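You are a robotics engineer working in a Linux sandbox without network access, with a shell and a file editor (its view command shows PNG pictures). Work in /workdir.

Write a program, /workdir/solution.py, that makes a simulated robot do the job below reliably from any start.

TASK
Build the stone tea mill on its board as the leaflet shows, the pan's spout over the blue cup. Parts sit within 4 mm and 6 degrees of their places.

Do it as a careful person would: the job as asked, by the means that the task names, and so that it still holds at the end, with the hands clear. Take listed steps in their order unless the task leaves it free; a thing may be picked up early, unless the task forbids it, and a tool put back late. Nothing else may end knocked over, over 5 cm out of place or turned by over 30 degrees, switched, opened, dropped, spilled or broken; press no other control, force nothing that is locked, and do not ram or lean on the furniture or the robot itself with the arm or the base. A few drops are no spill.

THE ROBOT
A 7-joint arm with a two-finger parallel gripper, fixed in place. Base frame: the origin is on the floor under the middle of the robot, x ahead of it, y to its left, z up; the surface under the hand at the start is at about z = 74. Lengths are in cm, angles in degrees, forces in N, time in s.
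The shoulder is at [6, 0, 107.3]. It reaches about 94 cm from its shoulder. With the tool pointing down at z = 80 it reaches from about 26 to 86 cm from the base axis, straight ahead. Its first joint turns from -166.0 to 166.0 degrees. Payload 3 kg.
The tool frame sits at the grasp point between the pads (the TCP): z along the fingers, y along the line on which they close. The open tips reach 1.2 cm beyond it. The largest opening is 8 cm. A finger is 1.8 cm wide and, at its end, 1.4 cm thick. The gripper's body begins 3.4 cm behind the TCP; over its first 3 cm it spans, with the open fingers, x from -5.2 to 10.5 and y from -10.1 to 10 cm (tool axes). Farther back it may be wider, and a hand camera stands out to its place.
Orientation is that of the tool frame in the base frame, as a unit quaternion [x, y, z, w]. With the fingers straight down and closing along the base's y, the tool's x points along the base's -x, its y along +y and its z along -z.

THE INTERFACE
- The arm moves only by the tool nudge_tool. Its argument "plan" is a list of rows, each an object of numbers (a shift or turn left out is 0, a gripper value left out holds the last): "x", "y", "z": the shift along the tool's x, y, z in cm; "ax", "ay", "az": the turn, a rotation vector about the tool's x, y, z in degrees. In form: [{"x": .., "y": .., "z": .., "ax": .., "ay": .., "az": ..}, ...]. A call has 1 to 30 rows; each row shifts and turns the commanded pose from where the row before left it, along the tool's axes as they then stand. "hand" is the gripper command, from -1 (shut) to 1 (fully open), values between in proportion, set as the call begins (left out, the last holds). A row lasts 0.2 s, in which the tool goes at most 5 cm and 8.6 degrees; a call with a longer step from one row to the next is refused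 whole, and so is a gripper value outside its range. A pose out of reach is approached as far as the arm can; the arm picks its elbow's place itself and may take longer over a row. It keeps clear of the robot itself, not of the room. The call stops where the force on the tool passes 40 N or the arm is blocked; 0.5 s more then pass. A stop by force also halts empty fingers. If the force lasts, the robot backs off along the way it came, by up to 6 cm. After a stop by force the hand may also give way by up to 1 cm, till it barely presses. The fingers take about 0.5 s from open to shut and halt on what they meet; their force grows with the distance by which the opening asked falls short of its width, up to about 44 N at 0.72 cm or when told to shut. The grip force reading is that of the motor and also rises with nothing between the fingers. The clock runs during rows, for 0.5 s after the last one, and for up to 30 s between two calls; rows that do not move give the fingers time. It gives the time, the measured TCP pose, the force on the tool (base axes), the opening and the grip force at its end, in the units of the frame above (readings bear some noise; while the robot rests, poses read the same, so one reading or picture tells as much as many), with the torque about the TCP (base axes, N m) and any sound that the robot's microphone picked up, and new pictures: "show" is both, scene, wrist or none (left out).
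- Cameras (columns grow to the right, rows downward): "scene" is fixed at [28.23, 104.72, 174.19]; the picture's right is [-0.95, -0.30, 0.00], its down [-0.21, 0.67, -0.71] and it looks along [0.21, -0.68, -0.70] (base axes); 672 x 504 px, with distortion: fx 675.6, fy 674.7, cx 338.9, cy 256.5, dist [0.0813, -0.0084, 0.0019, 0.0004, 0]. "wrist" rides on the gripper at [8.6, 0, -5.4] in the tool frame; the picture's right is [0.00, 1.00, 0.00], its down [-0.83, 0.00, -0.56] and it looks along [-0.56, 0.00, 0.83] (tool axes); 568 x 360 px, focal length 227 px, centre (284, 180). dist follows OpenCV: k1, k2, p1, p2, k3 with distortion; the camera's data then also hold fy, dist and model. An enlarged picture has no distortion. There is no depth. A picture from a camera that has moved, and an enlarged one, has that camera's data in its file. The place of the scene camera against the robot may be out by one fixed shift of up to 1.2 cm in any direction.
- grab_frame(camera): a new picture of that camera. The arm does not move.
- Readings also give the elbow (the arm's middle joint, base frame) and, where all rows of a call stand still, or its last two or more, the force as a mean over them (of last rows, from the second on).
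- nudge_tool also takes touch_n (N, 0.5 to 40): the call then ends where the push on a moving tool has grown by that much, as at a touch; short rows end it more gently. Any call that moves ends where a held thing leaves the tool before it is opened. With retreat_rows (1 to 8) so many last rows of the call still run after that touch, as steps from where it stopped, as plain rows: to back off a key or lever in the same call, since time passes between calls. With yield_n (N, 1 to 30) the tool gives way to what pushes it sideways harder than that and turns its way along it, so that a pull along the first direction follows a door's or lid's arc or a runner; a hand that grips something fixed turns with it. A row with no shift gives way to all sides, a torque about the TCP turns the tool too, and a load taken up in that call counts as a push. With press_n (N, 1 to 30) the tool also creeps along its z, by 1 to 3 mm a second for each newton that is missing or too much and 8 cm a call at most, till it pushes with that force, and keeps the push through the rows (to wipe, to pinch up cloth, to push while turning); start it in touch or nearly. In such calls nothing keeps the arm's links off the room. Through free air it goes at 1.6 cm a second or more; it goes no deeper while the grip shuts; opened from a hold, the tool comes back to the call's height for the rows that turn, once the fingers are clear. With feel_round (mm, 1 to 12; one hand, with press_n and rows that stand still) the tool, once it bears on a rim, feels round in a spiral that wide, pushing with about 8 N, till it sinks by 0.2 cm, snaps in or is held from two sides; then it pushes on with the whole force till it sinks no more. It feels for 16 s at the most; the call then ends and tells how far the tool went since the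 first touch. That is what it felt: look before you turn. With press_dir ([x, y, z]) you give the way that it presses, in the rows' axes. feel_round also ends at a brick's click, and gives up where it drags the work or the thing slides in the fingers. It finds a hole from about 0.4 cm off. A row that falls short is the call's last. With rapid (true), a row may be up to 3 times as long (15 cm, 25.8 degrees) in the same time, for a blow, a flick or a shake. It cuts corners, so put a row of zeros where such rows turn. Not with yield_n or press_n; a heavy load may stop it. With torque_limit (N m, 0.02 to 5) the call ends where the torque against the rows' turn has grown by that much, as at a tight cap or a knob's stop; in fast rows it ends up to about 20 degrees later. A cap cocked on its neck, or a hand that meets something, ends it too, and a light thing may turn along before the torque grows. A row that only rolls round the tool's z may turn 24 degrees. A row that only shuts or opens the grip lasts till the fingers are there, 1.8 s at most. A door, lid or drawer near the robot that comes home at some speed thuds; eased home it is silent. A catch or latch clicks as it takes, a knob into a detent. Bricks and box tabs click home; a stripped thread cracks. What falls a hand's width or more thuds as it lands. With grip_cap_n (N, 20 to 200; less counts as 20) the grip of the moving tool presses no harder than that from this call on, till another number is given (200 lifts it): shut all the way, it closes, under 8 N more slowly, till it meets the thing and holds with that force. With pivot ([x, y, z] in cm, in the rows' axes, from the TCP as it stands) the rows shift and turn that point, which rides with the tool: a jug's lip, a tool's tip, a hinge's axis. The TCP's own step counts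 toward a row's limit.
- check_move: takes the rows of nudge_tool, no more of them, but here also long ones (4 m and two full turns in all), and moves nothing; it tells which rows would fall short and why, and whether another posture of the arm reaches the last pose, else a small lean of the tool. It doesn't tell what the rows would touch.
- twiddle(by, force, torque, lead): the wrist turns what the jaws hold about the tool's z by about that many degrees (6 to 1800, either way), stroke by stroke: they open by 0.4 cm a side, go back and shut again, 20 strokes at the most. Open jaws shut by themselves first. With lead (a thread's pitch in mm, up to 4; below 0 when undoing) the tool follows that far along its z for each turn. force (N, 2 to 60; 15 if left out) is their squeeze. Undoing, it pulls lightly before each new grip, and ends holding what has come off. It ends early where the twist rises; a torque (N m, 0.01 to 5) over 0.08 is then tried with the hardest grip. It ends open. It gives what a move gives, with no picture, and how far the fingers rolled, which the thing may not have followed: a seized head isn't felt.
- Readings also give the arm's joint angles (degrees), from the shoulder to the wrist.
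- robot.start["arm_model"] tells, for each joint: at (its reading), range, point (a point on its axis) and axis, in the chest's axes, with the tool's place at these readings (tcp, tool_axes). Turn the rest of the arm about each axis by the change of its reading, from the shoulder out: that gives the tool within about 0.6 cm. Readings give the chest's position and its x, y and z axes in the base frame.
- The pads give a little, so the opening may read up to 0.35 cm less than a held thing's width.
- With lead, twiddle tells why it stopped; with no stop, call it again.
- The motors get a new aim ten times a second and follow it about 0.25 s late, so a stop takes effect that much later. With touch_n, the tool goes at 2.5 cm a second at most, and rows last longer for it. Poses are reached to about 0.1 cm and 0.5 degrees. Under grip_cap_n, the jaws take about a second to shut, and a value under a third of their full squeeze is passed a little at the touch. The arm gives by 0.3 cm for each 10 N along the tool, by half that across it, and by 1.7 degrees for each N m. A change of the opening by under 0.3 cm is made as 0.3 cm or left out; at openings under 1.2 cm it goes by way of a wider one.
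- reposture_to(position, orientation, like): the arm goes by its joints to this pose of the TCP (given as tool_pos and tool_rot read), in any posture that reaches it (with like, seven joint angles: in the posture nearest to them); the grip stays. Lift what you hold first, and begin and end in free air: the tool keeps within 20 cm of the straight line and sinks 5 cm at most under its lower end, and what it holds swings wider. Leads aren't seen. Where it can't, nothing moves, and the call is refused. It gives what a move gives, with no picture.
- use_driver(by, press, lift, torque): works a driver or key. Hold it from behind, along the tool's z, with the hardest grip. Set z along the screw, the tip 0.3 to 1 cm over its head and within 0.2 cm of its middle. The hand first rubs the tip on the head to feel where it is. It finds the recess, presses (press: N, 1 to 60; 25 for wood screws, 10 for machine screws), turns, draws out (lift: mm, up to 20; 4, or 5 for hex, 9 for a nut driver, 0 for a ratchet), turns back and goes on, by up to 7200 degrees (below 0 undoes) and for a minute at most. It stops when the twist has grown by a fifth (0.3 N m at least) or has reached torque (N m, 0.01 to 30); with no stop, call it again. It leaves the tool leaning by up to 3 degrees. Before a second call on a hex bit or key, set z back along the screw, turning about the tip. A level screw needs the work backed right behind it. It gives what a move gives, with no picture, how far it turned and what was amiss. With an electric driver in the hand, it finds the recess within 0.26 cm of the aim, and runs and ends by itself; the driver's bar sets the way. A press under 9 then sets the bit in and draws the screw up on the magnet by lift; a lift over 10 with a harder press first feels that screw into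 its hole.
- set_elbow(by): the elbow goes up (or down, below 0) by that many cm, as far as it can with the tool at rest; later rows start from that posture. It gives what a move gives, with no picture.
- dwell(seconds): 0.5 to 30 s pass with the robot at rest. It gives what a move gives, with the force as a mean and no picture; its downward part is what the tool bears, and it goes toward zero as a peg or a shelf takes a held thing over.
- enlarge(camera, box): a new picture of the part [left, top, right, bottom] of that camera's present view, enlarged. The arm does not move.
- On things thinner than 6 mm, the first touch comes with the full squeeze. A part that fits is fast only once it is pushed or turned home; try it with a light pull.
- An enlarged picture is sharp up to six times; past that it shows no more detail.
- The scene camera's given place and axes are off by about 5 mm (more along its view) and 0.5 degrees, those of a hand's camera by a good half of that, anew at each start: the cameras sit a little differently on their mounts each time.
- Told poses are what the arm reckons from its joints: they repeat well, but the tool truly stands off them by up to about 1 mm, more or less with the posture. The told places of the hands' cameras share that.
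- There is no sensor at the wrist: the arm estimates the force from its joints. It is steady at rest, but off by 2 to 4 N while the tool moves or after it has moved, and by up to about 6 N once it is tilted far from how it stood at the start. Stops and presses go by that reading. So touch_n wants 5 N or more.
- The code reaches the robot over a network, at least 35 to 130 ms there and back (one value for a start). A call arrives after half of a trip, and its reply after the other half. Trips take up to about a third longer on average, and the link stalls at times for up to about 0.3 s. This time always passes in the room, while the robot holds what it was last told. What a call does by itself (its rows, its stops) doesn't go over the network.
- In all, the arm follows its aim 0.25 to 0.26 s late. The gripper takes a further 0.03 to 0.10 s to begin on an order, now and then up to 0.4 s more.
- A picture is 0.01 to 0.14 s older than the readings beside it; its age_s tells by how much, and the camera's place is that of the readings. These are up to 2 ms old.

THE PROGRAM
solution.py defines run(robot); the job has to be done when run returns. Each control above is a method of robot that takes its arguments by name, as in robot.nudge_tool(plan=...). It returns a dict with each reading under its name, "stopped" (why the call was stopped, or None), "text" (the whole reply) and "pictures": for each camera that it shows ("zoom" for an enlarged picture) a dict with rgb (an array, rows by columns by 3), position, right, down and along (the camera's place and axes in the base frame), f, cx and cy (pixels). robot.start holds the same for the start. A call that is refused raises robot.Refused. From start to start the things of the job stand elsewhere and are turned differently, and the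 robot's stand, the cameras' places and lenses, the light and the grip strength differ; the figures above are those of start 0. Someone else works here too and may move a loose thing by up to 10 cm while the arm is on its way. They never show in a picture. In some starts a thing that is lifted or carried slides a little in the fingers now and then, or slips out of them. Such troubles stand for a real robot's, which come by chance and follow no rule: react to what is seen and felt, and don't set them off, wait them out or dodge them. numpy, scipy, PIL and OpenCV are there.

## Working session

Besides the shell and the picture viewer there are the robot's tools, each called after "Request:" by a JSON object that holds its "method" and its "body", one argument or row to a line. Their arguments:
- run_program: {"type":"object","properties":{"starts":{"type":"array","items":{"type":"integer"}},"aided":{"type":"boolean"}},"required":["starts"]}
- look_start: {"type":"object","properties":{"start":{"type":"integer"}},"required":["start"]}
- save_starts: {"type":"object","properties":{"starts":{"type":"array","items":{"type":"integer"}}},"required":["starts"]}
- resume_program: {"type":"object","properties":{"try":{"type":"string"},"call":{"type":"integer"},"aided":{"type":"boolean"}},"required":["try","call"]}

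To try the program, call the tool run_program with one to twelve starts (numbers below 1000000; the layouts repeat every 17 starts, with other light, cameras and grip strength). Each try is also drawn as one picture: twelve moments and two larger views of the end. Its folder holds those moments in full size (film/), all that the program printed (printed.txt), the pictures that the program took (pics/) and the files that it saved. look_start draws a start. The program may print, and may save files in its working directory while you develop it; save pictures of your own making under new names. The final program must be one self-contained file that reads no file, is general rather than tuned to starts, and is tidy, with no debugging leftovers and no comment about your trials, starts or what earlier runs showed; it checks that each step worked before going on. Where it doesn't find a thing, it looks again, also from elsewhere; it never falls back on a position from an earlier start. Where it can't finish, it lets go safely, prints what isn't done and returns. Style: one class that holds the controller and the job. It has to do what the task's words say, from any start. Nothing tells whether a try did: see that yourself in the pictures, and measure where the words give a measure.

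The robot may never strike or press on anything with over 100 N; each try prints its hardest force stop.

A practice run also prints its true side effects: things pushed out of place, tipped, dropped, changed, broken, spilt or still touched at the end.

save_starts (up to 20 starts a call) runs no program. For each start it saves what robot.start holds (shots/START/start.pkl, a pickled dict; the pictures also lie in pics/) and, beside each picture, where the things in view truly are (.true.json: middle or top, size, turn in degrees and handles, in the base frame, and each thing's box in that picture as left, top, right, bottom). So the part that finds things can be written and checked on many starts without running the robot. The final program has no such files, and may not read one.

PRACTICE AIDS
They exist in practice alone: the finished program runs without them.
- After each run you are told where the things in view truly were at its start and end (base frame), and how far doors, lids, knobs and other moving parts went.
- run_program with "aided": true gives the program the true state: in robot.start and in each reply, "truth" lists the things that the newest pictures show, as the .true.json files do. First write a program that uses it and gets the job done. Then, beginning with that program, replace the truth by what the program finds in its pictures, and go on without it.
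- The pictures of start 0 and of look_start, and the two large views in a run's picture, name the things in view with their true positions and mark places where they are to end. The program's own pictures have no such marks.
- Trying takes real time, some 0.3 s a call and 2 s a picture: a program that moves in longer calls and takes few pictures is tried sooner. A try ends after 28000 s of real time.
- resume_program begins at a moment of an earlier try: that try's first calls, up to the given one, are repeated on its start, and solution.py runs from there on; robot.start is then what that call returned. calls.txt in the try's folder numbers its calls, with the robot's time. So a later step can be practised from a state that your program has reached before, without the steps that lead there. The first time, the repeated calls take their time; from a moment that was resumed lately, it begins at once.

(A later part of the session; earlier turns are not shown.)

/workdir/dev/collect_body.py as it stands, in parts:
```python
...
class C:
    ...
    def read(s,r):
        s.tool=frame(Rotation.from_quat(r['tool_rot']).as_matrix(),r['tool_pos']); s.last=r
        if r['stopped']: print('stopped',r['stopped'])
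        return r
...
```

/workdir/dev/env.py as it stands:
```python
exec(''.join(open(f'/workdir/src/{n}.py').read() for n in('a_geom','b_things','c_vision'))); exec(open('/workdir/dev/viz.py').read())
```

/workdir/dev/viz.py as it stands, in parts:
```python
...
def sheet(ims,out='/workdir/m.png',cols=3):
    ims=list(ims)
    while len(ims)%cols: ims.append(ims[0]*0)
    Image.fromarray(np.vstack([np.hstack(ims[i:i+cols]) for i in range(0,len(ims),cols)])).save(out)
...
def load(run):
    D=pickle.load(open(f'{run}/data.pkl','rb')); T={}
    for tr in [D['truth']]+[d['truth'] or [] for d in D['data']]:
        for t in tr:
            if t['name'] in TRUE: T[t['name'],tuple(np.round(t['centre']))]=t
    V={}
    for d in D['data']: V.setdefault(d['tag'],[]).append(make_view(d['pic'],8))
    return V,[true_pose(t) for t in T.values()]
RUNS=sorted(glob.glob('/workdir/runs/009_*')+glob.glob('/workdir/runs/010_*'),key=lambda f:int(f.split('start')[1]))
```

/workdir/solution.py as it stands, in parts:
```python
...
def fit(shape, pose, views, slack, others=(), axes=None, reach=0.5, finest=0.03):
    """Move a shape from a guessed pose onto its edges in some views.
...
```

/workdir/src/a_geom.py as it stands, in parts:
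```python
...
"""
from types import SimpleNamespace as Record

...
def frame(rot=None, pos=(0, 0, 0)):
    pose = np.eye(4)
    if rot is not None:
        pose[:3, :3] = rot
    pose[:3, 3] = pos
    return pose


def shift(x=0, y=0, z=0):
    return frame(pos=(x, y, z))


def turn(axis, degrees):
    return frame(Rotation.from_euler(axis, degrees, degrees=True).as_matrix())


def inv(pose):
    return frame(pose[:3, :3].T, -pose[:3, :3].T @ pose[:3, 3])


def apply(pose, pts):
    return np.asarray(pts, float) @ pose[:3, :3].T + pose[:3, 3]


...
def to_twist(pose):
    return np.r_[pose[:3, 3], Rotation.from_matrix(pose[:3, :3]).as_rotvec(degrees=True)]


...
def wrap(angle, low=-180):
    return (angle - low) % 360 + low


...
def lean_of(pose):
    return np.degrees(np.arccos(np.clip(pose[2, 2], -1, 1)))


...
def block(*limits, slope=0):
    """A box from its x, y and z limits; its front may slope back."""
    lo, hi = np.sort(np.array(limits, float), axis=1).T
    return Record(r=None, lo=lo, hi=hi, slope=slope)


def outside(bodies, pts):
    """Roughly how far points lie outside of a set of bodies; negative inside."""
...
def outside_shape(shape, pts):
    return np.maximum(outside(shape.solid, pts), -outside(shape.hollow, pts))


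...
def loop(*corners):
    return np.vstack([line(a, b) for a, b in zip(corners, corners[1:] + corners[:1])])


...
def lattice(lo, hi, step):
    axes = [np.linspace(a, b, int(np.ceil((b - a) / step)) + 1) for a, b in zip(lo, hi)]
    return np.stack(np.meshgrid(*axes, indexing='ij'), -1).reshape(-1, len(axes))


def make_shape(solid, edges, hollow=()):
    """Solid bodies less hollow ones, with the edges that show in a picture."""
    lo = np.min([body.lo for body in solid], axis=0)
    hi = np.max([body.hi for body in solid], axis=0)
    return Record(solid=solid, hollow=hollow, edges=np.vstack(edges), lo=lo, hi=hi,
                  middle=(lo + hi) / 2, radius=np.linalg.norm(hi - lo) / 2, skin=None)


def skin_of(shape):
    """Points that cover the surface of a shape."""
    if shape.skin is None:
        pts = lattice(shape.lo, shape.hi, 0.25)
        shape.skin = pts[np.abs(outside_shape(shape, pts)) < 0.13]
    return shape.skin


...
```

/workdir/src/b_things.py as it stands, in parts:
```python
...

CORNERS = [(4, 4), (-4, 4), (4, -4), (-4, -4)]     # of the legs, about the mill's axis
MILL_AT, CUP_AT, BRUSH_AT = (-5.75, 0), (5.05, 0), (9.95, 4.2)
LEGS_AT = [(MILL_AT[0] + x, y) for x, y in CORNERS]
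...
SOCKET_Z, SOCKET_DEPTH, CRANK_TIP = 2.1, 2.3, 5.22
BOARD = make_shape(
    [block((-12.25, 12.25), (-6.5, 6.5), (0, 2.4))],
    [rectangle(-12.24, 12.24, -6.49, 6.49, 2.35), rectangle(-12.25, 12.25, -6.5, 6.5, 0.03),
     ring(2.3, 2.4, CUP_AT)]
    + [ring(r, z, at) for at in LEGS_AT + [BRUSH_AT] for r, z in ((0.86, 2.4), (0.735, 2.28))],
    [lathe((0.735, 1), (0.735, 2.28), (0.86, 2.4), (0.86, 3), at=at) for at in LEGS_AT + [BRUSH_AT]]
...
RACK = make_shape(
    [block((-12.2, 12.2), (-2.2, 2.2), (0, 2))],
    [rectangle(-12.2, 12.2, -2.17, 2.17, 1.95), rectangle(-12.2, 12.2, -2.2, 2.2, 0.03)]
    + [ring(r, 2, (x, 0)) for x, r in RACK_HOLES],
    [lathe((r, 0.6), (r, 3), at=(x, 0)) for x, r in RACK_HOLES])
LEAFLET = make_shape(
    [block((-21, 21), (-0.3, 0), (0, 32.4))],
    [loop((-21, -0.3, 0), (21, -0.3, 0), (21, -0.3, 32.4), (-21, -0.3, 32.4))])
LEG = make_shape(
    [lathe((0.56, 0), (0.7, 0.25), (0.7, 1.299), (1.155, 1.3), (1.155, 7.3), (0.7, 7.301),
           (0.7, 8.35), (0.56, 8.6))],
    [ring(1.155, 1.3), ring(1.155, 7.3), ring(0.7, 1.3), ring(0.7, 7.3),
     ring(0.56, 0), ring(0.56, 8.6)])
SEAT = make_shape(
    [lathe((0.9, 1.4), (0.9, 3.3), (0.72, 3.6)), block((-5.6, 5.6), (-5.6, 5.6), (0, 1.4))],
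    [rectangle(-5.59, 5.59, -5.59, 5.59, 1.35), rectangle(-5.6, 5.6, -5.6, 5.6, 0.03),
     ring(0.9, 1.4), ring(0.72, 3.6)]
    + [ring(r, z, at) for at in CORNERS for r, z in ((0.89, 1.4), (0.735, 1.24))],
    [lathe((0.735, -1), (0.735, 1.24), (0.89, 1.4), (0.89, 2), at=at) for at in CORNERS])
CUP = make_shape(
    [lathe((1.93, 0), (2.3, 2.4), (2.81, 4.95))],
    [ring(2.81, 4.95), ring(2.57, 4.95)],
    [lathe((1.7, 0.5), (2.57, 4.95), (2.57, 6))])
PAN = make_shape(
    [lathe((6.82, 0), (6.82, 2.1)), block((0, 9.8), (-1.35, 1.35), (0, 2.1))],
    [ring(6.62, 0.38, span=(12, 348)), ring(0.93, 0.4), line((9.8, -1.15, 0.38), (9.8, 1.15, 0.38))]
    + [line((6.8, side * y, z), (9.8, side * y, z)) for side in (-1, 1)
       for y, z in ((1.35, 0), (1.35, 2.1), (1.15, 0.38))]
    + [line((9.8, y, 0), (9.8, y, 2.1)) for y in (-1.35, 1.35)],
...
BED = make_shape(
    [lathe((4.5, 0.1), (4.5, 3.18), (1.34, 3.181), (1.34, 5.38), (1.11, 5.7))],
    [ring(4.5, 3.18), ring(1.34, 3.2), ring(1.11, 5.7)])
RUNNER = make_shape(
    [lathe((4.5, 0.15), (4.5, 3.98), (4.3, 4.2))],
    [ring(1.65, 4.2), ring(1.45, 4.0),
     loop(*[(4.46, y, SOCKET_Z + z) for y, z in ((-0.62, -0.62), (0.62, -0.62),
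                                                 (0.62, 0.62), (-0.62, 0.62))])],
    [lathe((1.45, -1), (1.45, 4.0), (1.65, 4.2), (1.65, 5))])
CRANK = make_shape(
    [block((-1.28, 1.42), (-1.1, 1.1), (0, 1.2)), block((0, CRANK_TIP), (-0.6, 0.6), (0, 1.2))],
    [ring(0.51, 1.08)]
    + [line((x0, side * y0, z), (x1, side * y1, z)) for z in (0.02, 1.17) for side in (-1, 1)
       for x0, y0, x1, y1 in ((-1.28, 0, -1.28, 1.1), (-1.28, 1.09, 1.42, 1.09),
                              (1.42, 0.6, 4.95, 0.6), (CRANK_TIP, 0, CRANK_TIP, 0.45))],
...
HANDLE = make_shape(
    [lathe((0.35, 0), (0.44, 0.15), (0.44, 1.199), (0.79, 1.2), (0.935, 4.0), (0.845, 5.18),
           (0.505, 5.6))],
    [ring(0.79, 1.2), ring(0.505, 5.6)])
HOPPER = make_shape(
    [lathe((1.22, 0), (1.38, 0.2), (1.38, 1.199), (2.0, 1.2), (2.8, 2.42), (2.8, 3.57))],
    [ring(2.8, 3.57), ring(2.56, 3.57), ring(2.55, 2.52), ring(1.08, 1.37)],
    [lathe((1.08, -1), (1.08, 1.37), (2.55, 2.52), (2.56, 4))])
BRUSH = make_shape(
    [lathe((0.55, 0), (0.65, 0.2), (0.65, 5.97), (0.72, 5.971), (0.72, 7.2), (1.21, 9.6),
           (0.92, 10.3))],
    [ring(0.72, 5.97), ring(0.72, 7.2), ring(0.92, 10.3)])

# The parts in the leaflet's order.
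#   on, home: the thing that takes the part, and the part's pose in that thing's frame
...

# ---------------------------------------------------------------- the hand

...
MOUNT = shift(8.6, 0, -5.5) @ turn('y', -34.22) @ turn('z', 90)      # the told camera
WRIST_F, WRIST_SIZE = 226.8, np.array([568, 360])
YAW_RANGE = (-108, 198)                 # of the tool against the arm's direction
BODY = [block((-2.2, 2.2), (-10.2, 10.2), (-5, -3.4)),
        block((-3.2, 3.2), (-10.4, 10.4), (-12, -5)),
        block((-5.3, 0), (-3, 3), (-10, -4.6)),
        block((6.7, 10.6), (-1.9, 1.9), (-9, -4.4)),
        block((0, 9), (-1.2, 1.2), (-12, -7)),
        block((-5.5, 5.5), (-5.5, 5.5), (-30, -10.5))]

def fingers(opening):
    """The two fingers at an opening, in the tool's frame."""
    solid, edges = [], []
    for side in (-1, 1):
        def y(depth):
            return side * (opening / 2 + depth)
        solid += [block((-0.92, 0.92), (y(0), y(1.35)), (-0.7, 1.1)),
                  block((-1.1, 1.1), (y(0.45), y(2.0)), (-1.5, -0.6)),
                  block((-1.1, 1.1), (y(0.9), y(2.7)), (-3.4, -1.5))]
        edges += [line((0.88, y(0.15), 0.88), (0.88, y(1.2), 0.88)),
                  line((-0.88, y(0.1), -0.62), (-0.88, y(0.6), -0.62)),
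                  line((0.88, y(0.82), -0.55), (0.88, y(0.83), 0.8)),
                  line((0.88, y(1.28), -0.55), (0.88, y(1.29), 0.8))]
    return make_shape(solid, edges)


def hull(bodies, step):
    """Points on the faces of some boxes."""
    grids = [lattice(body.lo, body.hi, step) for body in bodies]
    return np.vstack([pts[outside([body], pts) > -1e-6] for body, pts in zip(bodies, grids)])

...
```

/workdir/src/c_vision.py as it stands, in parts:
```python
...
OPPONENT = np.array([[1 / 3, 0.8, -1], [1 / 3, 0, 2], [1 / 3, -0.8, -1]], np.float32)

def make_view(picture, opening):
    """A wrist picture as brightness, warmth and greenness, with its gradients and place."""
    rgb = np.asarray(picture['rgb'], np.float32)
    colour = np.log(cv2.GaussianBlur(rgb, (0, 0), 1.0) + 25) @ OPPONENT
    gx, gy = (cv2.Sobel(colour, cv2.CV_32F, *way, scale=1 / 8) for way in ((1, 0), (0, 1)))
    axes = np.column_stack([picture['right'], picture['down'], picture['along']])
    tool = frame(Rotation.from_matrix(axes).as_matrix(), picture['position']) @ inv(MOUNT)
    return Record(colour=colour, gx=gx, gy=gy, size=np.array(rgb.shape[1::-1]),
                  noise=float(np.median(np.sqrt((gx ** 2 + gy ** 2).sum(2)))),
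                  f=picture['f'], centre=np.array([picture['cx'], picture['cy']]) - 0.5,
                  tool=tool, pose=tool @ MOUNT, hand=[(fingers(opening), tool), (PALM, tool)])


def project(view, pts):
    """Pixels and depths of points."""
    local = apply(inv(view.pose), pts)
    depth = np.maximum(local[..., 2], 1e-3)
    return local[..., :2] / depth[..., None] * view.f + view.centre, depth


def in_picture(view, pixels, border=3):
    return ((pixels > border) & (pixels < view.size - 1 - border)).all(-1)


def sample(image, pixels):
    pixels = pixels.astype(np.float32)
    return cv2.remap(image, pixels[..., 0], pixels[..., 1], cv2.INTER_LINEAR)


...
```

View /workdir/m.png

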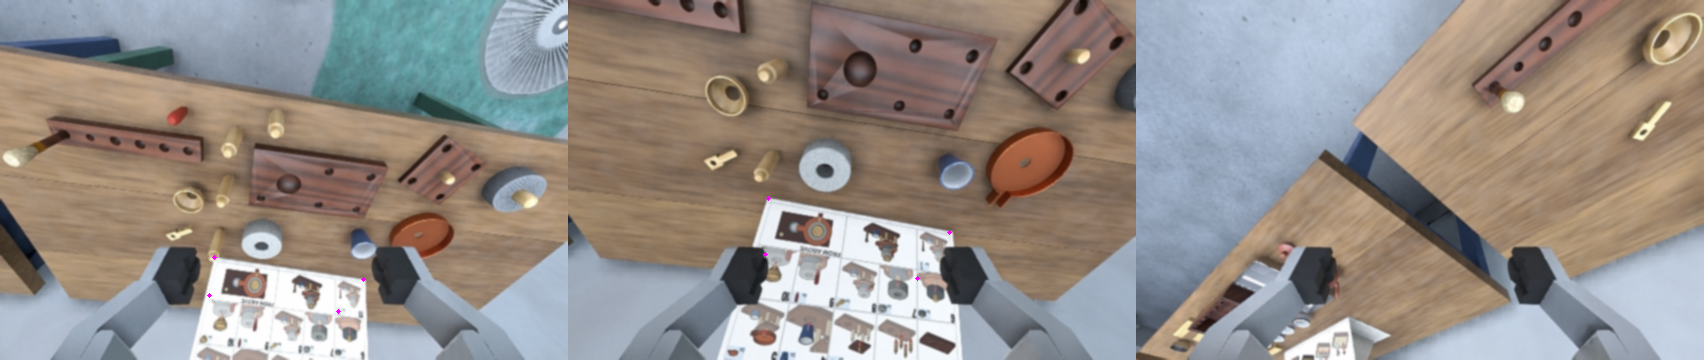

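```bash
cd /workdir; python - <<'E'
s=open('src/a_geom.py').read()
s=s.replace('''def make_shape(solid, edges, hollow=()):
    """Solid bodies less hollow ones, with the edges that show in a picture."""''','''def make_shape(solid, edges, hollow=(), tint=None):
    """Solid bodies less hollow ones, with the edges and the tint that show in a picture."""''')
s=s.replace("edges=np.vstack(edges), lo=lo, hi=hi,\n                  middle=(lo + hi) / 2,","edges=np.vstack(edges), tint=tint, lo=lo, hi=hi,\n                  middle=(lo + hi) / 2,")
s=s.replace('''        pts = lattice(shape.lo, shape.hi, 0.25)
        shape.skin = pts[np.abs(outside_shape(shape, pts)) < 0.13]''','''        step = max(0.2, shape.radius / 70)
        pts = lattice(shape.lo, shape.hi, step)
        shape.skin = pts[np.abs(outside_shape(shape, pts)) < 0.55 * step]''')
open('src/a_geom.py','w').write(s)
s=open('src/b_things.py').read()
s=s.replace('''CORNERS = [''','''TABLE = 74.0
# Tints, as warmth and greenness against the table's.
PALE, DARK, GREY, COPPER, RED = (0, 0.1), (-0.02, -0.17), (-0.34, -0.01), (0.35, -0.17), (0.46, -0.55)

CORNERS = [''',1)
a=s.index('LEAFLET = make_shape('); b=s.index('LEG = make_shape(')
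s=s[:a]+'''LEAFLET = make_shape(
    [block((-21, 21), (-9, 10), (0, 26.5), slope=0.58)],
    [loop((-21, -9, 0.1), (21, -9, 0.1), (21, 6.4, 26.5), (-21, 6.4, 26.5))])
'''+s[b:]
import re
for n,t in dict(BOARD='DARK',RACK='DARK',LEAFLET='GREY',LEG='PALE',SEAT='DARK',CUP='GREY',PAN='COPPER',BED='GREY',RUNNER='GREY',CRANK='PALE',HANDLE='RED',HOPPER='PALE',BRUSH='PALE').items():
    a=s.index(f'\n{n} = make_shape(')+1; m=re.compile(r'\)\n(?=[A-Z\n])').search(s,a)
    s=s[:m.start()]+f', tint={t})\n'+s[m.end():]
open('src/b_things.py','w').write(s)
E
cat > src/d_search.py <<'E'
# ---------------------------------------------------------------- finding things

def table_colour(views):
    """The commonest warm colour in some views."""
    pixels = np.vstack([view.colour[::6, ::6, 1:].reshape(-1, 2) for view in views])
    pixels = pixels[pixels[:, 0] > 0.08]
    colour = np.median(pixels, axis=0)
    for width in (0.1, 0.06, 0.06):
        colour = np.median(pixels[np.abs(pixels - colour).max(1) < width], axis=0)
    return colour


def tint_map(views, colour, tint, pts):
    """How much of a tint (0 to 1) a grid of points shows, taken over all views."""
    total, weights, metric = 0, 1e-12, np.array([1, 3])
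    for view in views:
        pixels, depth = project(view, pts)
        off = (sample(view.colour, pixels)[..., 1:] - colour - tint) * metric
        share = 1.3 - 1.3 * np.linalg.norm(off, axis=-1) / np.linalg.norm(metric * tint)
        weight = in_picture(view, pixels) / np.linalg.norm(pts - view.pose[:3, 3], axis=-1) ** 3
        total, weights = total + weight * share.clip(0, 1), weights + weight
    return (total / weights).astype(np.float32)


def guesses(shape, rest, views, colour, centre, reach, count):
    """The likeliest poses, by tint, of a shape that rests in a given way round a place."""
    body = lattice(shape.lo, shape.hi, shape.radius / 25)
    body = apply(rest, body[outside(shape.solid, body) < 0])
    share, levels = np.histogram(body[:, 2], 8)
    level = np.average(levels[1:] + levels[:-1], weights=(share / share.max()) ** 4) / 2
    middle = np.r_[(body.min(0) + body.max(0))[:2] / 2, 0]
    span = np.linalg.norm((body - middle)[:, :2], axis=1).max()
    cell = 0.35 if span < 10 else 0.6

    def grid(half):
        ticks = cell * np.arange(-(half // cell), half // cell + 1)
        return np.dstack([*np.meshgrid(ticks, ticks), np.full((len(ticks),) * 2, level)])

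    pts, around = grid(reach + span + 2) + (*centre[:2], 0), grid(span + 2)
    shown = tint_map(views, colour, shape.tint, pts)
    best, yaws = np.full(shown.shape, -1.0), np.zeros(shown.shape)
    is_round = lean_of(rest) % 180 < 1 and shape not in (BOARD, RACK, LEAFLET, SEAT, PAN, CRANK)
    for yaw in [0] if is_round else range(0, 360, 6):
        gap = outside(shape.solid, apply(inv(turn('z', yaw) @ shift(*-middle) @ rest), around))
        inner, outer = gap < 0, (gap > 0.3) & (gap < 1.5)
        score = cv2.filter2D(shown, -1, inner / inner.sum() - outer / outer.sum())
        yaws[score > best], best = yaw, np.maximum(best, score)
    best[np.linalg.norm(pts[..., :2] - centre[:2], axis=-1) > reach] = -1
    found = []
    while len(found) < count and best.max() > 0.2:
        at = np.unravel_index(best.argmax(), best.shape)
        found.append((best[at], shift(*pts[at][:2]) @ turn('z', yaws[at]) @ shift(*-middle) @ rest))
        best[np.linalg.norm(pts - pts[at], axis=-1) < max(span, 2)] = -1
    return found
E
sed -i "s/'c_vision')/'c_vision','d_search')/" dev/env.py
sed -i 's/shape not in (BOARD, RACK, LEAFLET, SEAT, PAN, CRANK)/all(body.r is not None for body in shape.solid)/' src/d_search.py
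cat > dev/t5.py <<'E'
exec(open('dev/env.py').read())
import sys
M=pickle.load(open('dev/mounts.pkl','rb'))
R={}
for r in RUNS:
    V,T=load(r); m,b=M[r]; vs=V['survey']; col=table_colour(vs)
    for n in sys.argv[1:]:
        for v in vs: v.pose=v.tool@(MOUNT if n=='BOARD' else m)
        t=time.time(); sh=globals()[n]
        G=guesses(sh,shift(z=TABLE),vs,col,b[:3,3],60,9 if sh.tint==PALE else 4); t1=time.time()-t
        tr=[p for k,s,p in T if k==n]; good=[];bad=[]
        for rank,(sc,g) in enumerate(G):
            fs=[fit(sh,g@f,vs,[1,1,.5,.01,.01,5],reach=.7,finest=.12) for f in ([np.eye(4),turn('z',180)] if n=='BOARD' else [np.eye(4)])]
            f=max(fs,key=lambda f:f.quality)
            e=min((to_twist(inv(p)@f.pose) for p in tr),key=lambda e:np.linalg.norm(e[:2]))
            d=min(np.linalg.norm(apply(p,sh.middle)[:2]-apply(g,sh.middle)[:2]) for p in tr)
            (good if d<2 else bad).append([sc,f.quality,rank,np.linalg.norm(e[:2]),e[2],abs(wrap(e[5]*{'SEAT':4,'RACK':2}.get(n,1)))/{'SEAT':4,'RACK':2}.get(n,1) if n in('BOARD','RACK','SEAT','PAN','CRANK','LEAFLET') else 0,d])
        if len(good)!=len(tr): print('MISS',r[-8:],n,len(good))
        R.setdefault(n,[[],[],[]]); R[n][0]+=good; R[n][1]+=bad; R[n][2].append((t1,time.time()-t))
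for n,(g,b,t) in R.items():
    g=np.array(g); b=np.array(b).reshape(-1,7)
    print(n.ljust(7),'tint/qual min',g[:,:2].min(0).round(2),'med',np.median(g[:,:2],0).round(2),'max rank,xy,|z|,yaw,guess',np.abs(g[:,2:]).max(0).round(2),'| false max',b[:,:2].max(0).round(2) if len(b) else None,'prod %.2f vs %.2f'%((g[:,0]*g[:,1]).min(),(b[:,0]*b[:,1]).max() if len(b) else 0),np.mean(t,0).round(1))
E
(python dev/t5.py BOARD RACK LEAFLET SEAT PAN CUP BED & python dev/t5.py RUNNER HANDLE LEG CRANK HOPPER BRUSH; wait)
```

```text
MISS 9_start1 LEG 3
MISS 0_start2 HANDLE 2
MISS 0_start7 LEG 3
RUNNER  tint/qual min [0.49 0.51] med [0.51 0.61] max rank,xy,|z|,yaw,guess [1.   0.14 0.14 0.   1.77] | false max [0.54 0.38] prod 0.25 vs 0.18 [0.2 0.3]
HANDLE  tint/qual min [0.42 0.39] med [0.74 0.53] max rank,xy,|z|,yaw,guess [2.   0.21 0.44 0.   1.95] | false max [0.42 0.47] prod 0.17 vs 0.17 [0.2 0.3]
LEG     tint/qual min [0.41 0.33] med [0.52 0.47] max rank,xy,|z|,yaw,guess [8.   0.2  0.1  0.   0.62] | false max [0.78 0.32] prod 0.16 vs 0.13 [0.2 0.6]
CRANK   tint/qual min [0.56 0.36] med [0.79 0.56] max rank,xy,|z|,yaw,guess [  0.     3.81   0.15 166.9    0.29] | false max [0.55 0.31] prod 0.20 vs 0.17 [0.5 0.7]
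HOPPER  tint/qual min [0.47 0.29] med [0.68 0.44] max rank,xy,|z|,yaw,guess [0.   0.55 0.37 0.   0.79] | false max [0.46 0.29] prod 0.16 vs 0.12 [0.2 0.7]
BRUSH   tint/qual min [0.48 0.47] med [0.65 0.58] max rank,xy,|z|,yaw,guess [4.   0.16 0.13 0.   0.66] | false max [0.69 0.26] prod 0.29 vs 0.18 [0.2 0.5]
MISS 9_start0 LEAFLET 0
MISS 9_start0 PAN 0
MISS 9_start1 LEAFLET 0
MISS 0_start2 LEAFLET 0
MISS 0_start3 LEAFLET 0
MISS 0_start4 LEAFLET 0
MISS 0_start6 LEAFLET 0
MISS 0_start6 PAN 0
MISS 0_start7 LEAFLET 0
MISS 0_start7 CUP 0
MISS 0_start9 LEAFLET 0
MISS _start11 LEAFLET 0
MISS _start12 LEAFLET 0
MISS _start12 PAN 0
MISS _start14 LEAFLET 0
MISS _start16 LEAFLET 0
BOARD   tint/qual min [0.63 0.35] med [0.72 0.5 ] max rank,xy,|z|,yaw,guess [0.   0.96 1.03 0.48 0.84] | false max [0.44 0.23] prod 0.24 vs 0.10 [0.4 0.9]
RACK    tint/qual min [0.74 0.49] med [0.81 0.58] max rank,xy,|z|,yaw,guess [0.   0.2  0.17 0.52 0.53] | false max [0.51 0.37] prod 0.37 vs 0.17 [0.3 0.5]Traceback (most recent call last):
  File "/workdir/dev/t5.py", line 22, in <module>
    print(n.ljust(7),'tint/qual min',g[:,:2].min(0).round(2),'med',np.median(g[:,:2],0).round(2),'max rank,xy,|z|,yaw,guess',np.abs(g[:,2:]).max(0).round(2),'| false max',b[:,:2].max(0).round(2) if len(b) else None,'prod %.2f vs %.2f'%((g[:,0]*g[:,1]).min(),(b[:,0]*b[:,1]).max() if len(b) else 0),np.mean(t,0).round(1))
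                                     ~^^^^^^
IndexError: too many indices for array: array is 1-dimensional, but 2 were indexed
```

```bash
cd /workdir; cat > dev/t6.py <<'E'
exec(open('dev/env.py').read())
M=pickle.load(open('dev/mounts.pkl','rb'))
ims=[]
for k,n,lev in ((0,'PAN',1),(5,'PAN',1),(6,'CUP',3.5),(1,'LEG',4.3),(6,'LEG',4.3),(0,'LEAFLET',3),(9,'HOPPER',2.7),(9,'BOARD',1.2)):
    r=RUNS[k]; V,T=load(r); m,b=M[r]; vs=V['survey']; col=table_colour(vs); sh=globals()[n]
    for v in vs: v.pose=v.tool@m
    t=np.arange(-60,60,.28); P=np.dstack([*np.meshgrid(t+b[0,3],t+b[1,3]),np.full((len(t),)*2,74+lev)])
    im=np.dstack([(tint_map(vs,col,sh.tint,P)*255).astype(np.uint8)]*3).copy()
    px=lambda p:tuple(int(x) for x in (p[:2]-b[:2,3]+60)/.28)
    for sc,g in guesses(sh,shift(z=TABLE),vs,col,b[:3,3],60,9 if sh.tint==PALE else 4): cv2.circle(im,px(apply(g,sh.middle)),4,(255,0,0),1); cv2.putText(im,'%.2f'%sc,px(apply(g,sh.middle)+3),0,.35,(255,255,0))
    for kk,s,p in T:
        if kk==n: cv2.circle(im,px(apply(p,sh.middle)),2,(0,255,0),-1)
    ims.append(im); print(col.round(2))
sheet(ims,cols=4)
E
python dev/t6.py
```

```text
[0.24 0.02]
[0.26 0.07]
[0.21 0.07]
[0.28 0.02]
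[0.21 0.07]
[0.24 0.02]
[0.16 0.04]
[0.16 0.04]
```

View /workdir/m.png

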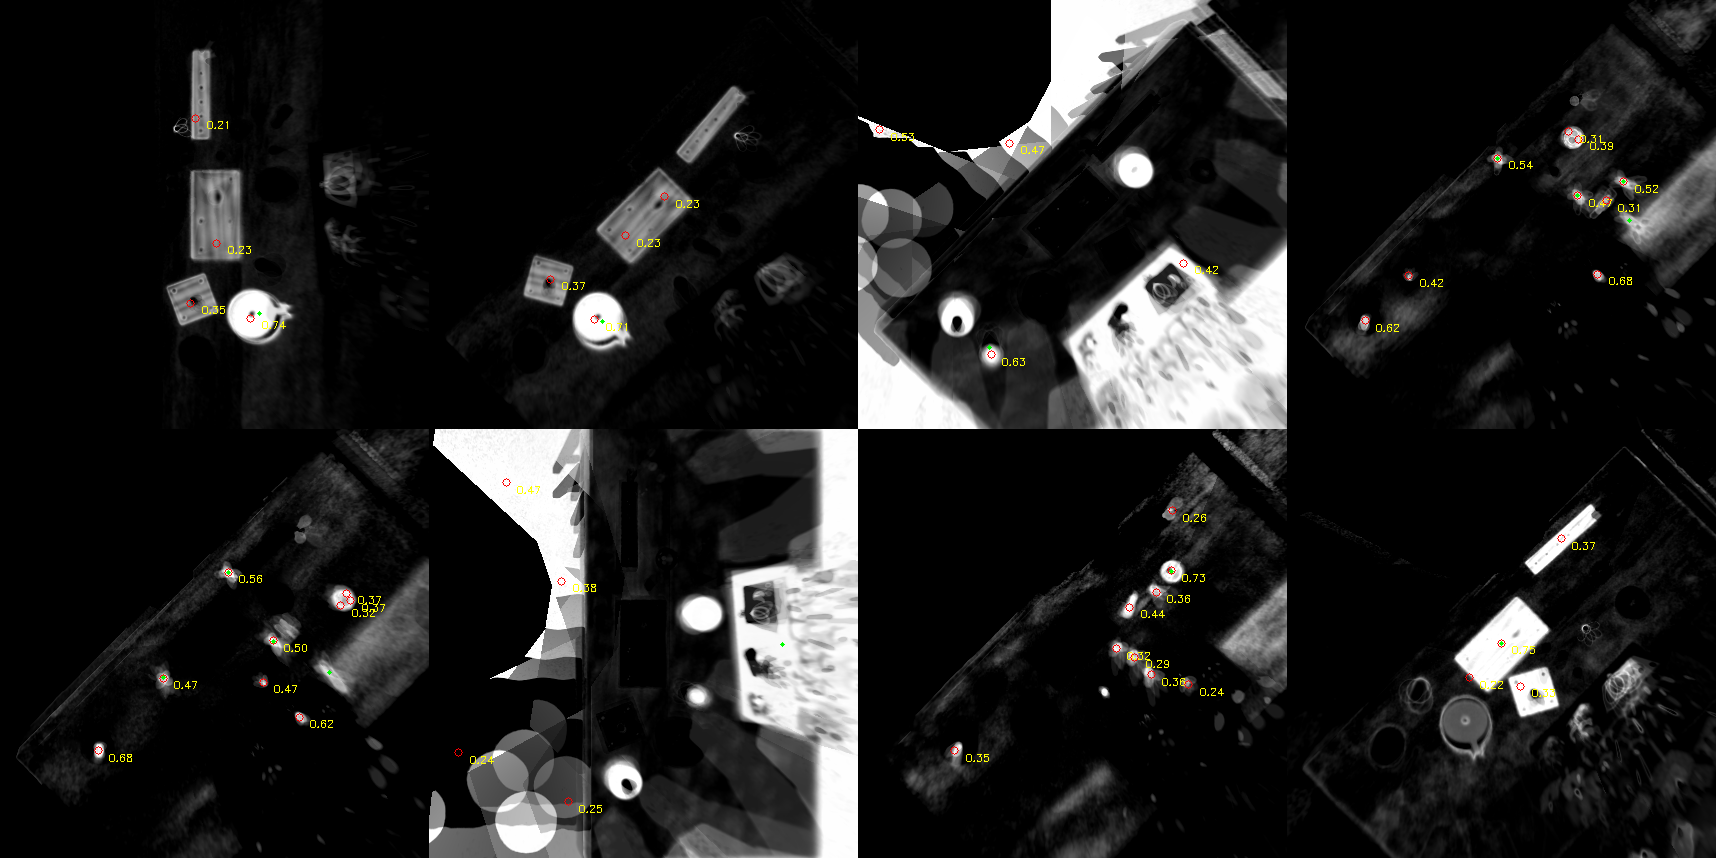

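```bash
cd /workdir; python - <<'E'
s=open('src/a_geom.py').read()
s=s.replace('''    return Record(solid=solid, hollow=hollow, edges=np.vstack(edges), tint=tint, lo=lo, hi=hi,
                  middle=(lo + hi) / 2, radius=np.linalg.norm(hi - lo) / 2, skin=None)
''','''    return Record(solid=solid, hollow=hollow, edges=np.vstack(edges), tint=tint, lo=lo, hi=hi,
                  middle=(lo + hi) / 2, radius=np.linalg.norm(hi - lo) / 2, skin=None,
                  round=all(body.r is not None for body in solid))


def bulk_of(shape):
    """Points that fill a shape, its hollows too."""
    pts = lattice(shape.lo + 0.01, shape.hi - 0.01, shape.radius / 20)
    return pts[outside(shape.solid, pts) < 0]
''')
open('src/a_geom.py','w').write(s)

s=open('src/b_things.py').read()
a=s.index('# The parts in the leaflet'); b=s.index('# ---------------------------------------------------------------- the hand')
s=s[:a]+'''
def make_part(shape, on, home, entry, hold, width, gap, faces=0, spins=range(0, 360, 10),
              way=(0, 0, -1), squeeze=200, push=12):
    """How a part goes onto the mill and how it is held.

    on, home:    the thing that takes it, and its pose in that thing's frame
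    way, entry:  the direction in which it goes in, and how deep;  push: how hard at most
    faces:       how many turns of it look alike (0: all)
    hold, spins: the grasp point in it, and how that may be turned about its axis
    width, gap:  the opening of the fingers on it and round it;  squeeze: their force
    """
    return Record(shape=shape, on=on, home=home, entry=entry, hold=hold, width=width, gap=gap,
                  faces=faces, spins=spins, way=np.array(way), squeeze=squeeze, push=push)


PARTS = {           # in the leaflet's order
    **{f'leg {i + 1}': make_part(LEG, 'board', shift(*at, 1.1), 1.3, (0, 0, 6.3), 2.3, 4.2)
       for i, at in enumerate(LEGS_AT)},
    'seat': make_part(SEAT, 'board', shift(*MILL_AT, 8.4), 1.3, (0, 0, 2.8), 1.8, 3.6, faces=4),
    'cup': make_part(CUP, 'board', shift(*CUP_AT, 1.6), 0.8, (0, 0, 4.3), 5.6, 7.2, squeeze=25),
    'pan': make_part(PAN, 'seat', shift(z=1.4), 2.2, (0, 6.68, 1.7), 0.25, 1.8, faces=1,
                     spins=range(-50, 240, 10)),
    'bed stone': make_part(BED, 'pan', shift(z=0.4), 1.8, (0, 0, 4.6), 2.7, 4.6),
    'runner stone': make_part(RUNNER, 'bed stone', shift(z=3.2) @ turn('z', -90), 2.5,
                              (0, 2.8, 3.9), 3.35, 4.3, faces=1),
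    'crank arm': make_part(CRANK, 'runner stone',
                           shift(4.5 - SOCKET_DEPTH + CRANK_TIP, 0, SOCKET_Z - 0.6) @ turn('z', 180),
                           SOCKET_DEPTH, (0, 0, 1.35), 2.2, 3.6, faces=1, spins=[0], way=(1, 0, 0),
                           push=6),
    'crank handle': make_part(HANDLE, 'crank arm', shift(), 1.2, (0, 0, 3.8), 1.85, 3.4, push=7),
    'hopper': make_part(HOPPER, 'runner stone', shift(z=3), 1.2, (0, 0, 3.1), 5.6, 7.2, squeeze=25),
    'brush': make_part(BRUSH, 'board', shift(*BRUSH_AT, 1), 1.4, (0, 0, 7.3), 1.6, 3.8),
}
SHAPES = {'board': BOARD, 'leaflet': LEAFLET, 'rack': RACK,
          **{name: part.shape for name, part in PARTS.items()}}


'''+s[b:]
s=s.replace("YAW_RANGE = (-108, 198)                 # of the tool against the arm's direction\n","SHOULDER, REACH = np.array([6, 0, 107.3]), 70       # the reach is that of the wrist\nYAW_RANGE = (-108, 198)                 # of the tool against the arm's direction\n")
a=s.index('def fingers(')
s=s[:a]+'''def fingers(opening):
    """The two fingers at an opening, as boxes in the tool's frame."""
    return [block((-half, half), side * (opening / 2 + np.array(depths)), heights)
            for side in (-1, 1)
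            for half, depths, heights in ((0.92, (0, 1.35), (-0.7, 1.1)),
                                          (1.1, (0.45, 2.0), (-1.5, -0.6)),
                                          (1.1, (0.9, 2.7), (-3.4, -1.5)))]


def hull(bodies, step):
    """Points on the faces of some boxes."""
    grids = [lattice(body.lo, body.hi, step) for body in bodies]
    return np.vstack([pts[outside([body], pts) > -1e-6] for body, pts in zip(bodies, grids)])


BODY_POINTS = np.vstack([hull(BODY[:-1], 1), hull(BODY[-1:], 2)])
WRIST_POINTS = np.array([(6.3 * np.cos(a), y, -6.3 * np.sin(a))
                         for a in np.linspace(0, np.pi, 15) for y in np.linspace(-9, 9, 13)])
PALM = make_shape([block((-2, 2), (-10, 10), (-10, -3.5))], [])
'''
open('src/b_things.py','w').write(s)
s=open('src/a_geom.py').read()
s=s.replace("edges=np.vstack(edges), tint=tint, lo=lo, hi=hi,\n                  middle=(lo + hi) / 2, radius=np.linalg.norm(hi - lo) / 2, skin=None,\n                  round=","edges=np.vstack([np.zeros((0, 6)), *edges]),\n                  tint=tint, lo=lo, hi=hi, middle=(lo + hi) / 2, radius=np.linalg.norm(hi - lo) / 2,\n                  skin=None, round=")
open('src/a_geom.py','w').write(s)

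s=open('src/c_vision.py').read()
a=s.index('def make_view('); b=s.index('def project(')
s=s[:a]+'''def view_from(tool, mount, opening):
    """What the wrist camera takes in at a pose of the tool."""
    return Record(tool=tool, pose=tool @ mount, f=WRIST_F, size=WRIST_SIZE, centre=WRIST_SIZE / 2,
                  hand=[(make_shape(fingers(opening), []), tool), (PALM, tool)])


def make_view(picture, mount, opening):
    """A wrist picture as brightness, warmth and greenness, with its gradients and place."""
    axes = np.column_stack([picture['right'], picture['down'], picture['along']])
    camera = frame(Rotation.from_matrix(axes).as_matrix(), picture['position'])
    view = view_from(camera @ inv(MOUNT), mount, opening)
    rgb = np.asarray(picture['rgb'], np.float32)
    view.size, view.f = np.array(rgb.shape[1::-1]), picture['f']
    view.centre = np.array([picture['cx'], picture['cy']]) - 0.5
    view.colour = np.log(cv2.GaussianBlur(rgb, (0, 0), 1.0) + 25) @ OPPONENT
    view.gx, view.gy = (cv2.Sobel(view.colour, cv2.CV_32F, *way, scale=1 / 8)
                        for way in ((1, 0), (0, 1)))
    view.noise = float(np.median(np.sqrt((view.gx ** 2 + view.gy ** 2).sum(2))))
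    return view


'''+s[b:]
open('src/c_vision.py','w').write(s)
s=open('dev/viz.py').read()
s=s.replace("make_view(d['pic'],8)","make_view(d['pic'],MOUNT,8)")
open('dev/viz.py','w').write(s)
E
cat > src/d_search.py <<'E'
# ---------------------------------------------------------------- finding things

def table_colour(views):
    """The commonest warm colour in some views."""
    pixels = np.vstack([view.colour[::6, ::6, 1:].reshape(-1, 2) for view in views])
    pixels = pixels[pixels[:, 0] > 0.08]
    colour = np.median(pixels, axis=0)
    for width in (0.1, 0.06, 0.06):
        colour = np.median(pixels[np.abs(pixels - colour).max(1) < width], axis=0)
    return colour


def sharpness(view, pts):
    """Pixels to the centimetre at some points; nought outside of the picture."""
    distance = np.linalg.norm(pts - view.pose[:3, 3], axis=-1)
    return in_picture(view, project(view, pts)[0]) * view.f / distance


def tint_map(views, colour, tint, pts):
    """How much of a tint (0 to 1) a grid of points shows, taken over all views."""
    total, weights, metric = 0, 1e-9, np.array([1, 3])
    for view in views:
        off = (sample(view.colour, project(view, pts)[0])[..., 1:] - colour - tint) * metric
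        share = 1.1 - 1.1 * np.linalg.norm(off, axis=-1) / np.linalg.norm(metric * tint)
        weight = sharpness(view, pts) ** 3
        total, weights = total + weight * share.clip(0, 1), weights + weight
    return (total / weights).astype(np.float32)


def guesses(shape, rest, views, colour, centre, reach):
    """Poses round a place, likeliest first, where the tint fits a shape at rest."""
    bulk = apply(rest, bulk_of(shape))
    share, levels = np.histogram(bulk[:, 2], 6)
    level = np.average(levels[1:] + levels[:-1], weights=(share / share.max()) ** 4) / 2
    middle = np.r_[(bulk.min(0) + bulk.max(0))[:2] / 2, 0]
    span = np.linalg.norm((bulk - middle)[:, :2], axis=1).max()
    rest, cell = shift(*-middle) @ rest, 0.35 if span < 10 else 0.6

    def grid(half):
        ticks = cell * np.arange(-(half // cell), half // cell + 1)
        return np.dstack([*np.meshgrid(ticks, ticks), np.full((len(ticks),) * 2, level)])

    pts, around = grid(reach + span + 2) + (*centre[:2], 0), grid(span + 2)
    shown = tint_map(views, colour, shape.tint, pts)
    best, yaws = np.zeros(shown.shape), np.zeros(shown.shape)
    for yaw in [0] if shape.round and abs(rest[2, 2]) > 0.99 else range(0, 360, 6):
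        gap = outside(shape.solid, apply(inv(turn('z', yaw) @ rest), around))
        inner, outer = gap < 0, (gap > 0.7) & (gap < 2)
        score = cv2.filter2D(shown, -1, inner / inner.sum() - outer / outer.sum())
        yaws[score > best], best = yaw, np.maximum(best, score)
    best[np.linalg.norm(pts[..., :2] - centre[:2], axis=-1) > reach] = 0
    while best.max() > 0.1:
        at = np.unravel_index(best.argmax(), best.shape)
        place = shift(*pts[at][:2]) @ turn('z', yaws[at])
        ends = [0] if shape.round and abs(rest[2, 2]) > 0.99 else [0, 180]
        yield best[at], [place @ turn('z', end) @ rest for end in ends]
        best[np.linalg.norm(pts - pts[at], axis=-1) < np.clip(span, 1.5, 6)] = 0


def overlaps(shape, pose, others):
    pts = apply(pose, bulk_of(shape)[::7])
    return any((outside(other.solid, apply(inv(place), pts)) < 0).mean() > 0.17
               for other, place in others)


def search(shape, rests, views, colour, centre, reach, others):
    """The best match of a shape near a place, or None: by tint first, then by edges."""
    best, slack = None, np.array([1, 1, 0.5, 0.01, 0.01, 5])
    for rest in rests:
        free = (guess for guess in guesses(shape, rest, views, colour, centre, reach)
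                if not overlaps(shape, guess[1][0], others))
        for tint, poses in islice(free, 8):
            middle = apply(poses[0], shape.middle)
            near = sorted(views, key=lambda view: -sharpness(view, middle))
            for pose in poses:
                found = fit(shape, pose, near[:int(5 + shape.radius / 2)], slack, others,
                            reach=max(0.7, shape.radius / 15), finest=0.1)
                found.tint, found.merit = tint, found.quality * tint ** 0.5
                if found.count > 30 and (best is None or found.merit > best.merit):
                    best = found
    return best
E
sed -i 's/^from types import SimpleNamespace as Record/from itertools import islice\nfrom types import SimpleNamespace as Record/' src/a_geom.py
cat > dev/t5.py <<'E'
exec(open('dev/env.py').read())
import sys
M=pickle.load(open('dev/mounts.pkl','rb'))
R={}
for r in RUNS[int(sys.argv[1])::2]:
    V,T=load(r); m,b=M[r]; vs=V['survey']; col=table_colour(vs); oth=[]; t=time.time(); out=[]
    for n in 'BOARD LEAFLET RACK SEAT PAN BED RUNNER CUP HANDLE BRUSH HOPPER LEG LEG LEG LEG CRANK LEG'.split():
        for v in vs: v.pose=v.tool@(MOUNT if n=='BOARD' else m)
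        sh=globals()[n]
        f=search(sh,[shift(z=TABLE)],vs,col,*((apply(b,(0,35,0)),22) if n=='LEAFLET' else (b[:3,3],60)),oth)
        if f is None: out.append(n[:3]+' none'); continue
        e=min((to_twist(inv(p)@f.pose) for k,s,p in T if k==n),key=lambda e:np.linalg.norm(e[:2]))
        k={'SEAT':4,'RACK':2}.get(n,1); ye=0 if sh.round else wrap(e[5]*k)/k
        bad=np.linalg.norm(e[:3])>.6 or abs(ye)>3
        out.append('%s %.2f/%.2f'%(n[:3],f.quality,f.tint)+(' BAD%s%.0f'%(e[:3].round(1),ye) if bad else ''))
        oth.append((sh,f.pose))
    print(r[-3:],'%.0fs'%(time.time()-t),' '.join(out))
E
(python dev/t5.py 0 & python dev/t5.py 1; wait)
```

```text
rt1 14s BOA 0.53/0.74 BAD[-0.1  0.6 -0.3]-0 LEA 0.37/0.28 BAD[ 0.2 -8.2 -0.6]-180 RAC 0.70/0.85 SEA 0.63/0.81 PAN 0.55/0.77 BED 0.74/0.55 RUN 0.64/0.65 CUP 0.55/0.66 HAN 0.61/0.83 BRU 0.66/0.53 HOP 0.58/0.67 LEG 0.49/0.55 LEG 0.49/0.50 LEG 0.47/0.47 LEG 0.52/0.36 CRA 0.69/0.59 LEG 0.52/0.36
rt3 13s BOA 0.59/0.80 BAD[ 0.1  0.4 -0.9]-0 LEA 0.40/0.14 BAD[-0.9  2.   0.5]-148 RAC 0.64/0.81 SEA 0.55/0.78 PAN 0.53/0.75 BED 0.68/0.58 RUN 0.61/0.65 CUP 0.53/0.70 HAN 0.61/0.87 BRU 0.59/0.48 HOP 0.44/0.70 LEG 0.60/0.63 LEG 0.53/0.67 LEG 0.50/0.75 LEG 0.43/0.56 CRA 0.55/0.67 LEG 0.14/0.66 BAD[ 8.  21.9  0.2]0
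rt6 14s BOA 0.33/0.76 BAD[ 0.6 -0.4  0.3]-0 LEA 0.32/0.18 BAD[ 0.  -3.3 -3.1]0 RAC 0.52/0.81 SEA 0.53/0.77 PAN 0.42/0.73 BED 0.61/0.50 RUN 0.50/0.63 CUP 0.30/0.34 HAN 0.45/0.77 BRU 0.48/0.53 HOP 0.29/0.59 BAD[ 0.6 -0.2 -0.5]0 LEG 0.40/0.57 LEG 0.39/0.49 LEG 0.35/0.45 LEG 0.33/0.51 CRA 0.50/0.78 LEG 0.40/0.25
rt9 11s BOA 0.39/0.84 BAD[ 0.2  0.5 -0.3]-0 LEA 0.75/0.31 BAD[ 0.  -1.   0.5]0 RAC 0.55/0.83 SEA 0.53/0.79 PAN 0.45/0.78 BED 0.68/0.56 RUN 0.61/0.63 CUP 0.53/0.63 HAN 0.51/0.85 BRU 0.53/0.70 HOP 0.47/0.72 LEG 0.50/0.74 LEG 0.55/0.51 LEG 0.47/0.44 LEG 0.36/0.51 CRA 0.60/0.89 LEG 0.23/0.53 BAD[10.2 13.7 -0.3]0
t12 12s BOA 0.35/0.81 BAD[ 0.4 -0.9  0.4]-0 LEA 0.68/0.20 BAD[ 0.  -1.   0.4]0 RAC 0.52/0.82 SEA 0.49/0.73 PAN 0.42/0.77 BED 0.61/0.60 BAD[ 63.2 -46.7   1. ]0 RUN 0.32/0.57 BAD[-78.4  -9.2  -0.6]0 CUP 0.48/0.74 HAN 0.50/0.82 BRU 0.50/0.61 HOP 0.42/0.74 LEG 0.45/0.59 LEG 0.40/0.50 LEG 0.40/0.48 LEG 0.36/0.52 CRA 0.50/0.83 LEG 0.27/0.40 BAD[ -8.1 -19.9   0. ]0
t16 12s BOA 0.55/0.82 LEA 0.46/0.33 BAD[-0.  -2.3 -1.6]0 RAC 0.63/0.85 SEA 0.53/0.80 PAN 0.46/0.77 BED 0.66/0.55 RUN 0.57/0.66 CUP 0.57/0.64 HAN 0.49/0.75 BRU 0.55/0.60 HOP 0.39/0.71 LEG 0.46/0.62 LEG 0.43/0.48 LEG 0.43/0.47 LEG 0.39/0.53 CRA 0.63/0.82 LEG 0.44/0.25
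rt0 14s BOA 0.63/0.77 LEA 0.39/0.26 BAD[ 0.  -2.5 -2.1]0 RAC 0.68/0.79 SEA 0.59/0.76 PAN 0.39/0.73 BAD[ 0.   0.2 -0.2]84 BED 0.74/0.48 RUN 0.67/0.61 CUP 0.59/0.69 HAN 0.63/0.83 BRU 0.62/0.54 HOP 0.50/0.62 LEG 0.49/0.66 LEG 0.51/0.53 LEG 0.52/0.46 LEG 0.45/0.52 CRA 0.64/0.77 LEG 0.48/0.38
rt2 14s BOA 0.47/0.84 BAD[-0.2 -0.4  0.4]0 LEA 0.44/0.23 BAD[-0.  -2.5 -2.4]-0 RAC 0.58/0.75 SEA 0.61/0.80 PAN 0.50/0.79 BED 0.76/0.58 RUN 0.65/0.58 CUP 0.62/0.75 HAN 0.40/0.56 BRU 0.63/0.45 HOP 0.44/0.65 LEG 0.53/0.56 LEG 0.53/0.50 LEG 0.58/0.33 LEG 0.58/0.33 CRA 0.67/0.84 LEG 0.58/0.33
rt4 13s BOA 0.46/0.80 LEA 0.70/0.20 BAD[-0.  -0.8  0.4]0 RAC 0.69/0.86 SEA 0.54/0.81 PAN 0.47/0.77 BED 0.58/0.68 BAD[-9.1 65.6  0.8]0 RUN 0.33/0.53 BAD[-16.3 -64.5  -0.8]0 CUP 0.52/0.57 HAN 0.50/0.82 BRU 0.60/0.65 HOP 0.39/0.46 LEG 0.45/0.47 LEG 0.40/0.47 LEG 0.36/0.53 LEG 0.36/0.45 CRA 0.61/0.81 LEG 0.37/0.37
rt7 13s BOA 0.47/0.75 BAD[ 0.  -0.3  1. ]-0 LEA 0.66/0.21 BAD[-0.1 -1.1 -0.2]-155 RAC 0.61/0.81 SEA 0.51/0.78 PAN 0.46/0.77 BED 0.72/0.56 RUN 0.59/0.66 CUP 0.61/0.66 HAN 0.48/0.75 BRU 0.58/0.60 HOP 0.42/0.69 LEG 0.60/0.63 LEG 0.48/0.49 LEG 0.43/0.50 LEG 0.34/0.31 CRA 0.63/0.79 LEG 0.36/0.31
t11 12s BOA 0.63/0.81 LEA 0.44/0.27 BAD[-0.1 -2.8 -2.7]-0 RAC 0.69/0.77 SEA 0.58/0.83 PAN 0.53/0.77 BED 0.73/0.58 RUN 0.64/0.71 CUP 0.60/0.71 HAN 0.17/0.11 BAD[-51.9 -11.4  -0.9]0 BRU 0.59/0.70 HOP 0.52/0.68 LEG 0.57/0.79 LEG 0.54/0.79 LEG 0.52/0.54 LEG 0.47/0.44 CRA 0.55/0.87 LEG 0.46/0.29
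t14 12s BOA 0.47/0.80 LEA 0.36/0.27 BAD[ 0.1 -3.4 -3.5]0 RAC 0.63/0.87 SEA 0.50/0.81 PAN 0.43/0.76 BED 0.64/0.61 RUN 0.60/0.71 CUP 0.47/0.73 HAN 0.53/0.88 BRU 0.52/0.65 HOP 0.44/0.74 LEG 0.57/0.63 LEG 0.50/0.70 LEG 0.46/0.59 LEG 0.41/0.60 CRA 0.45/0.91 LEG 0.47/0.34
```

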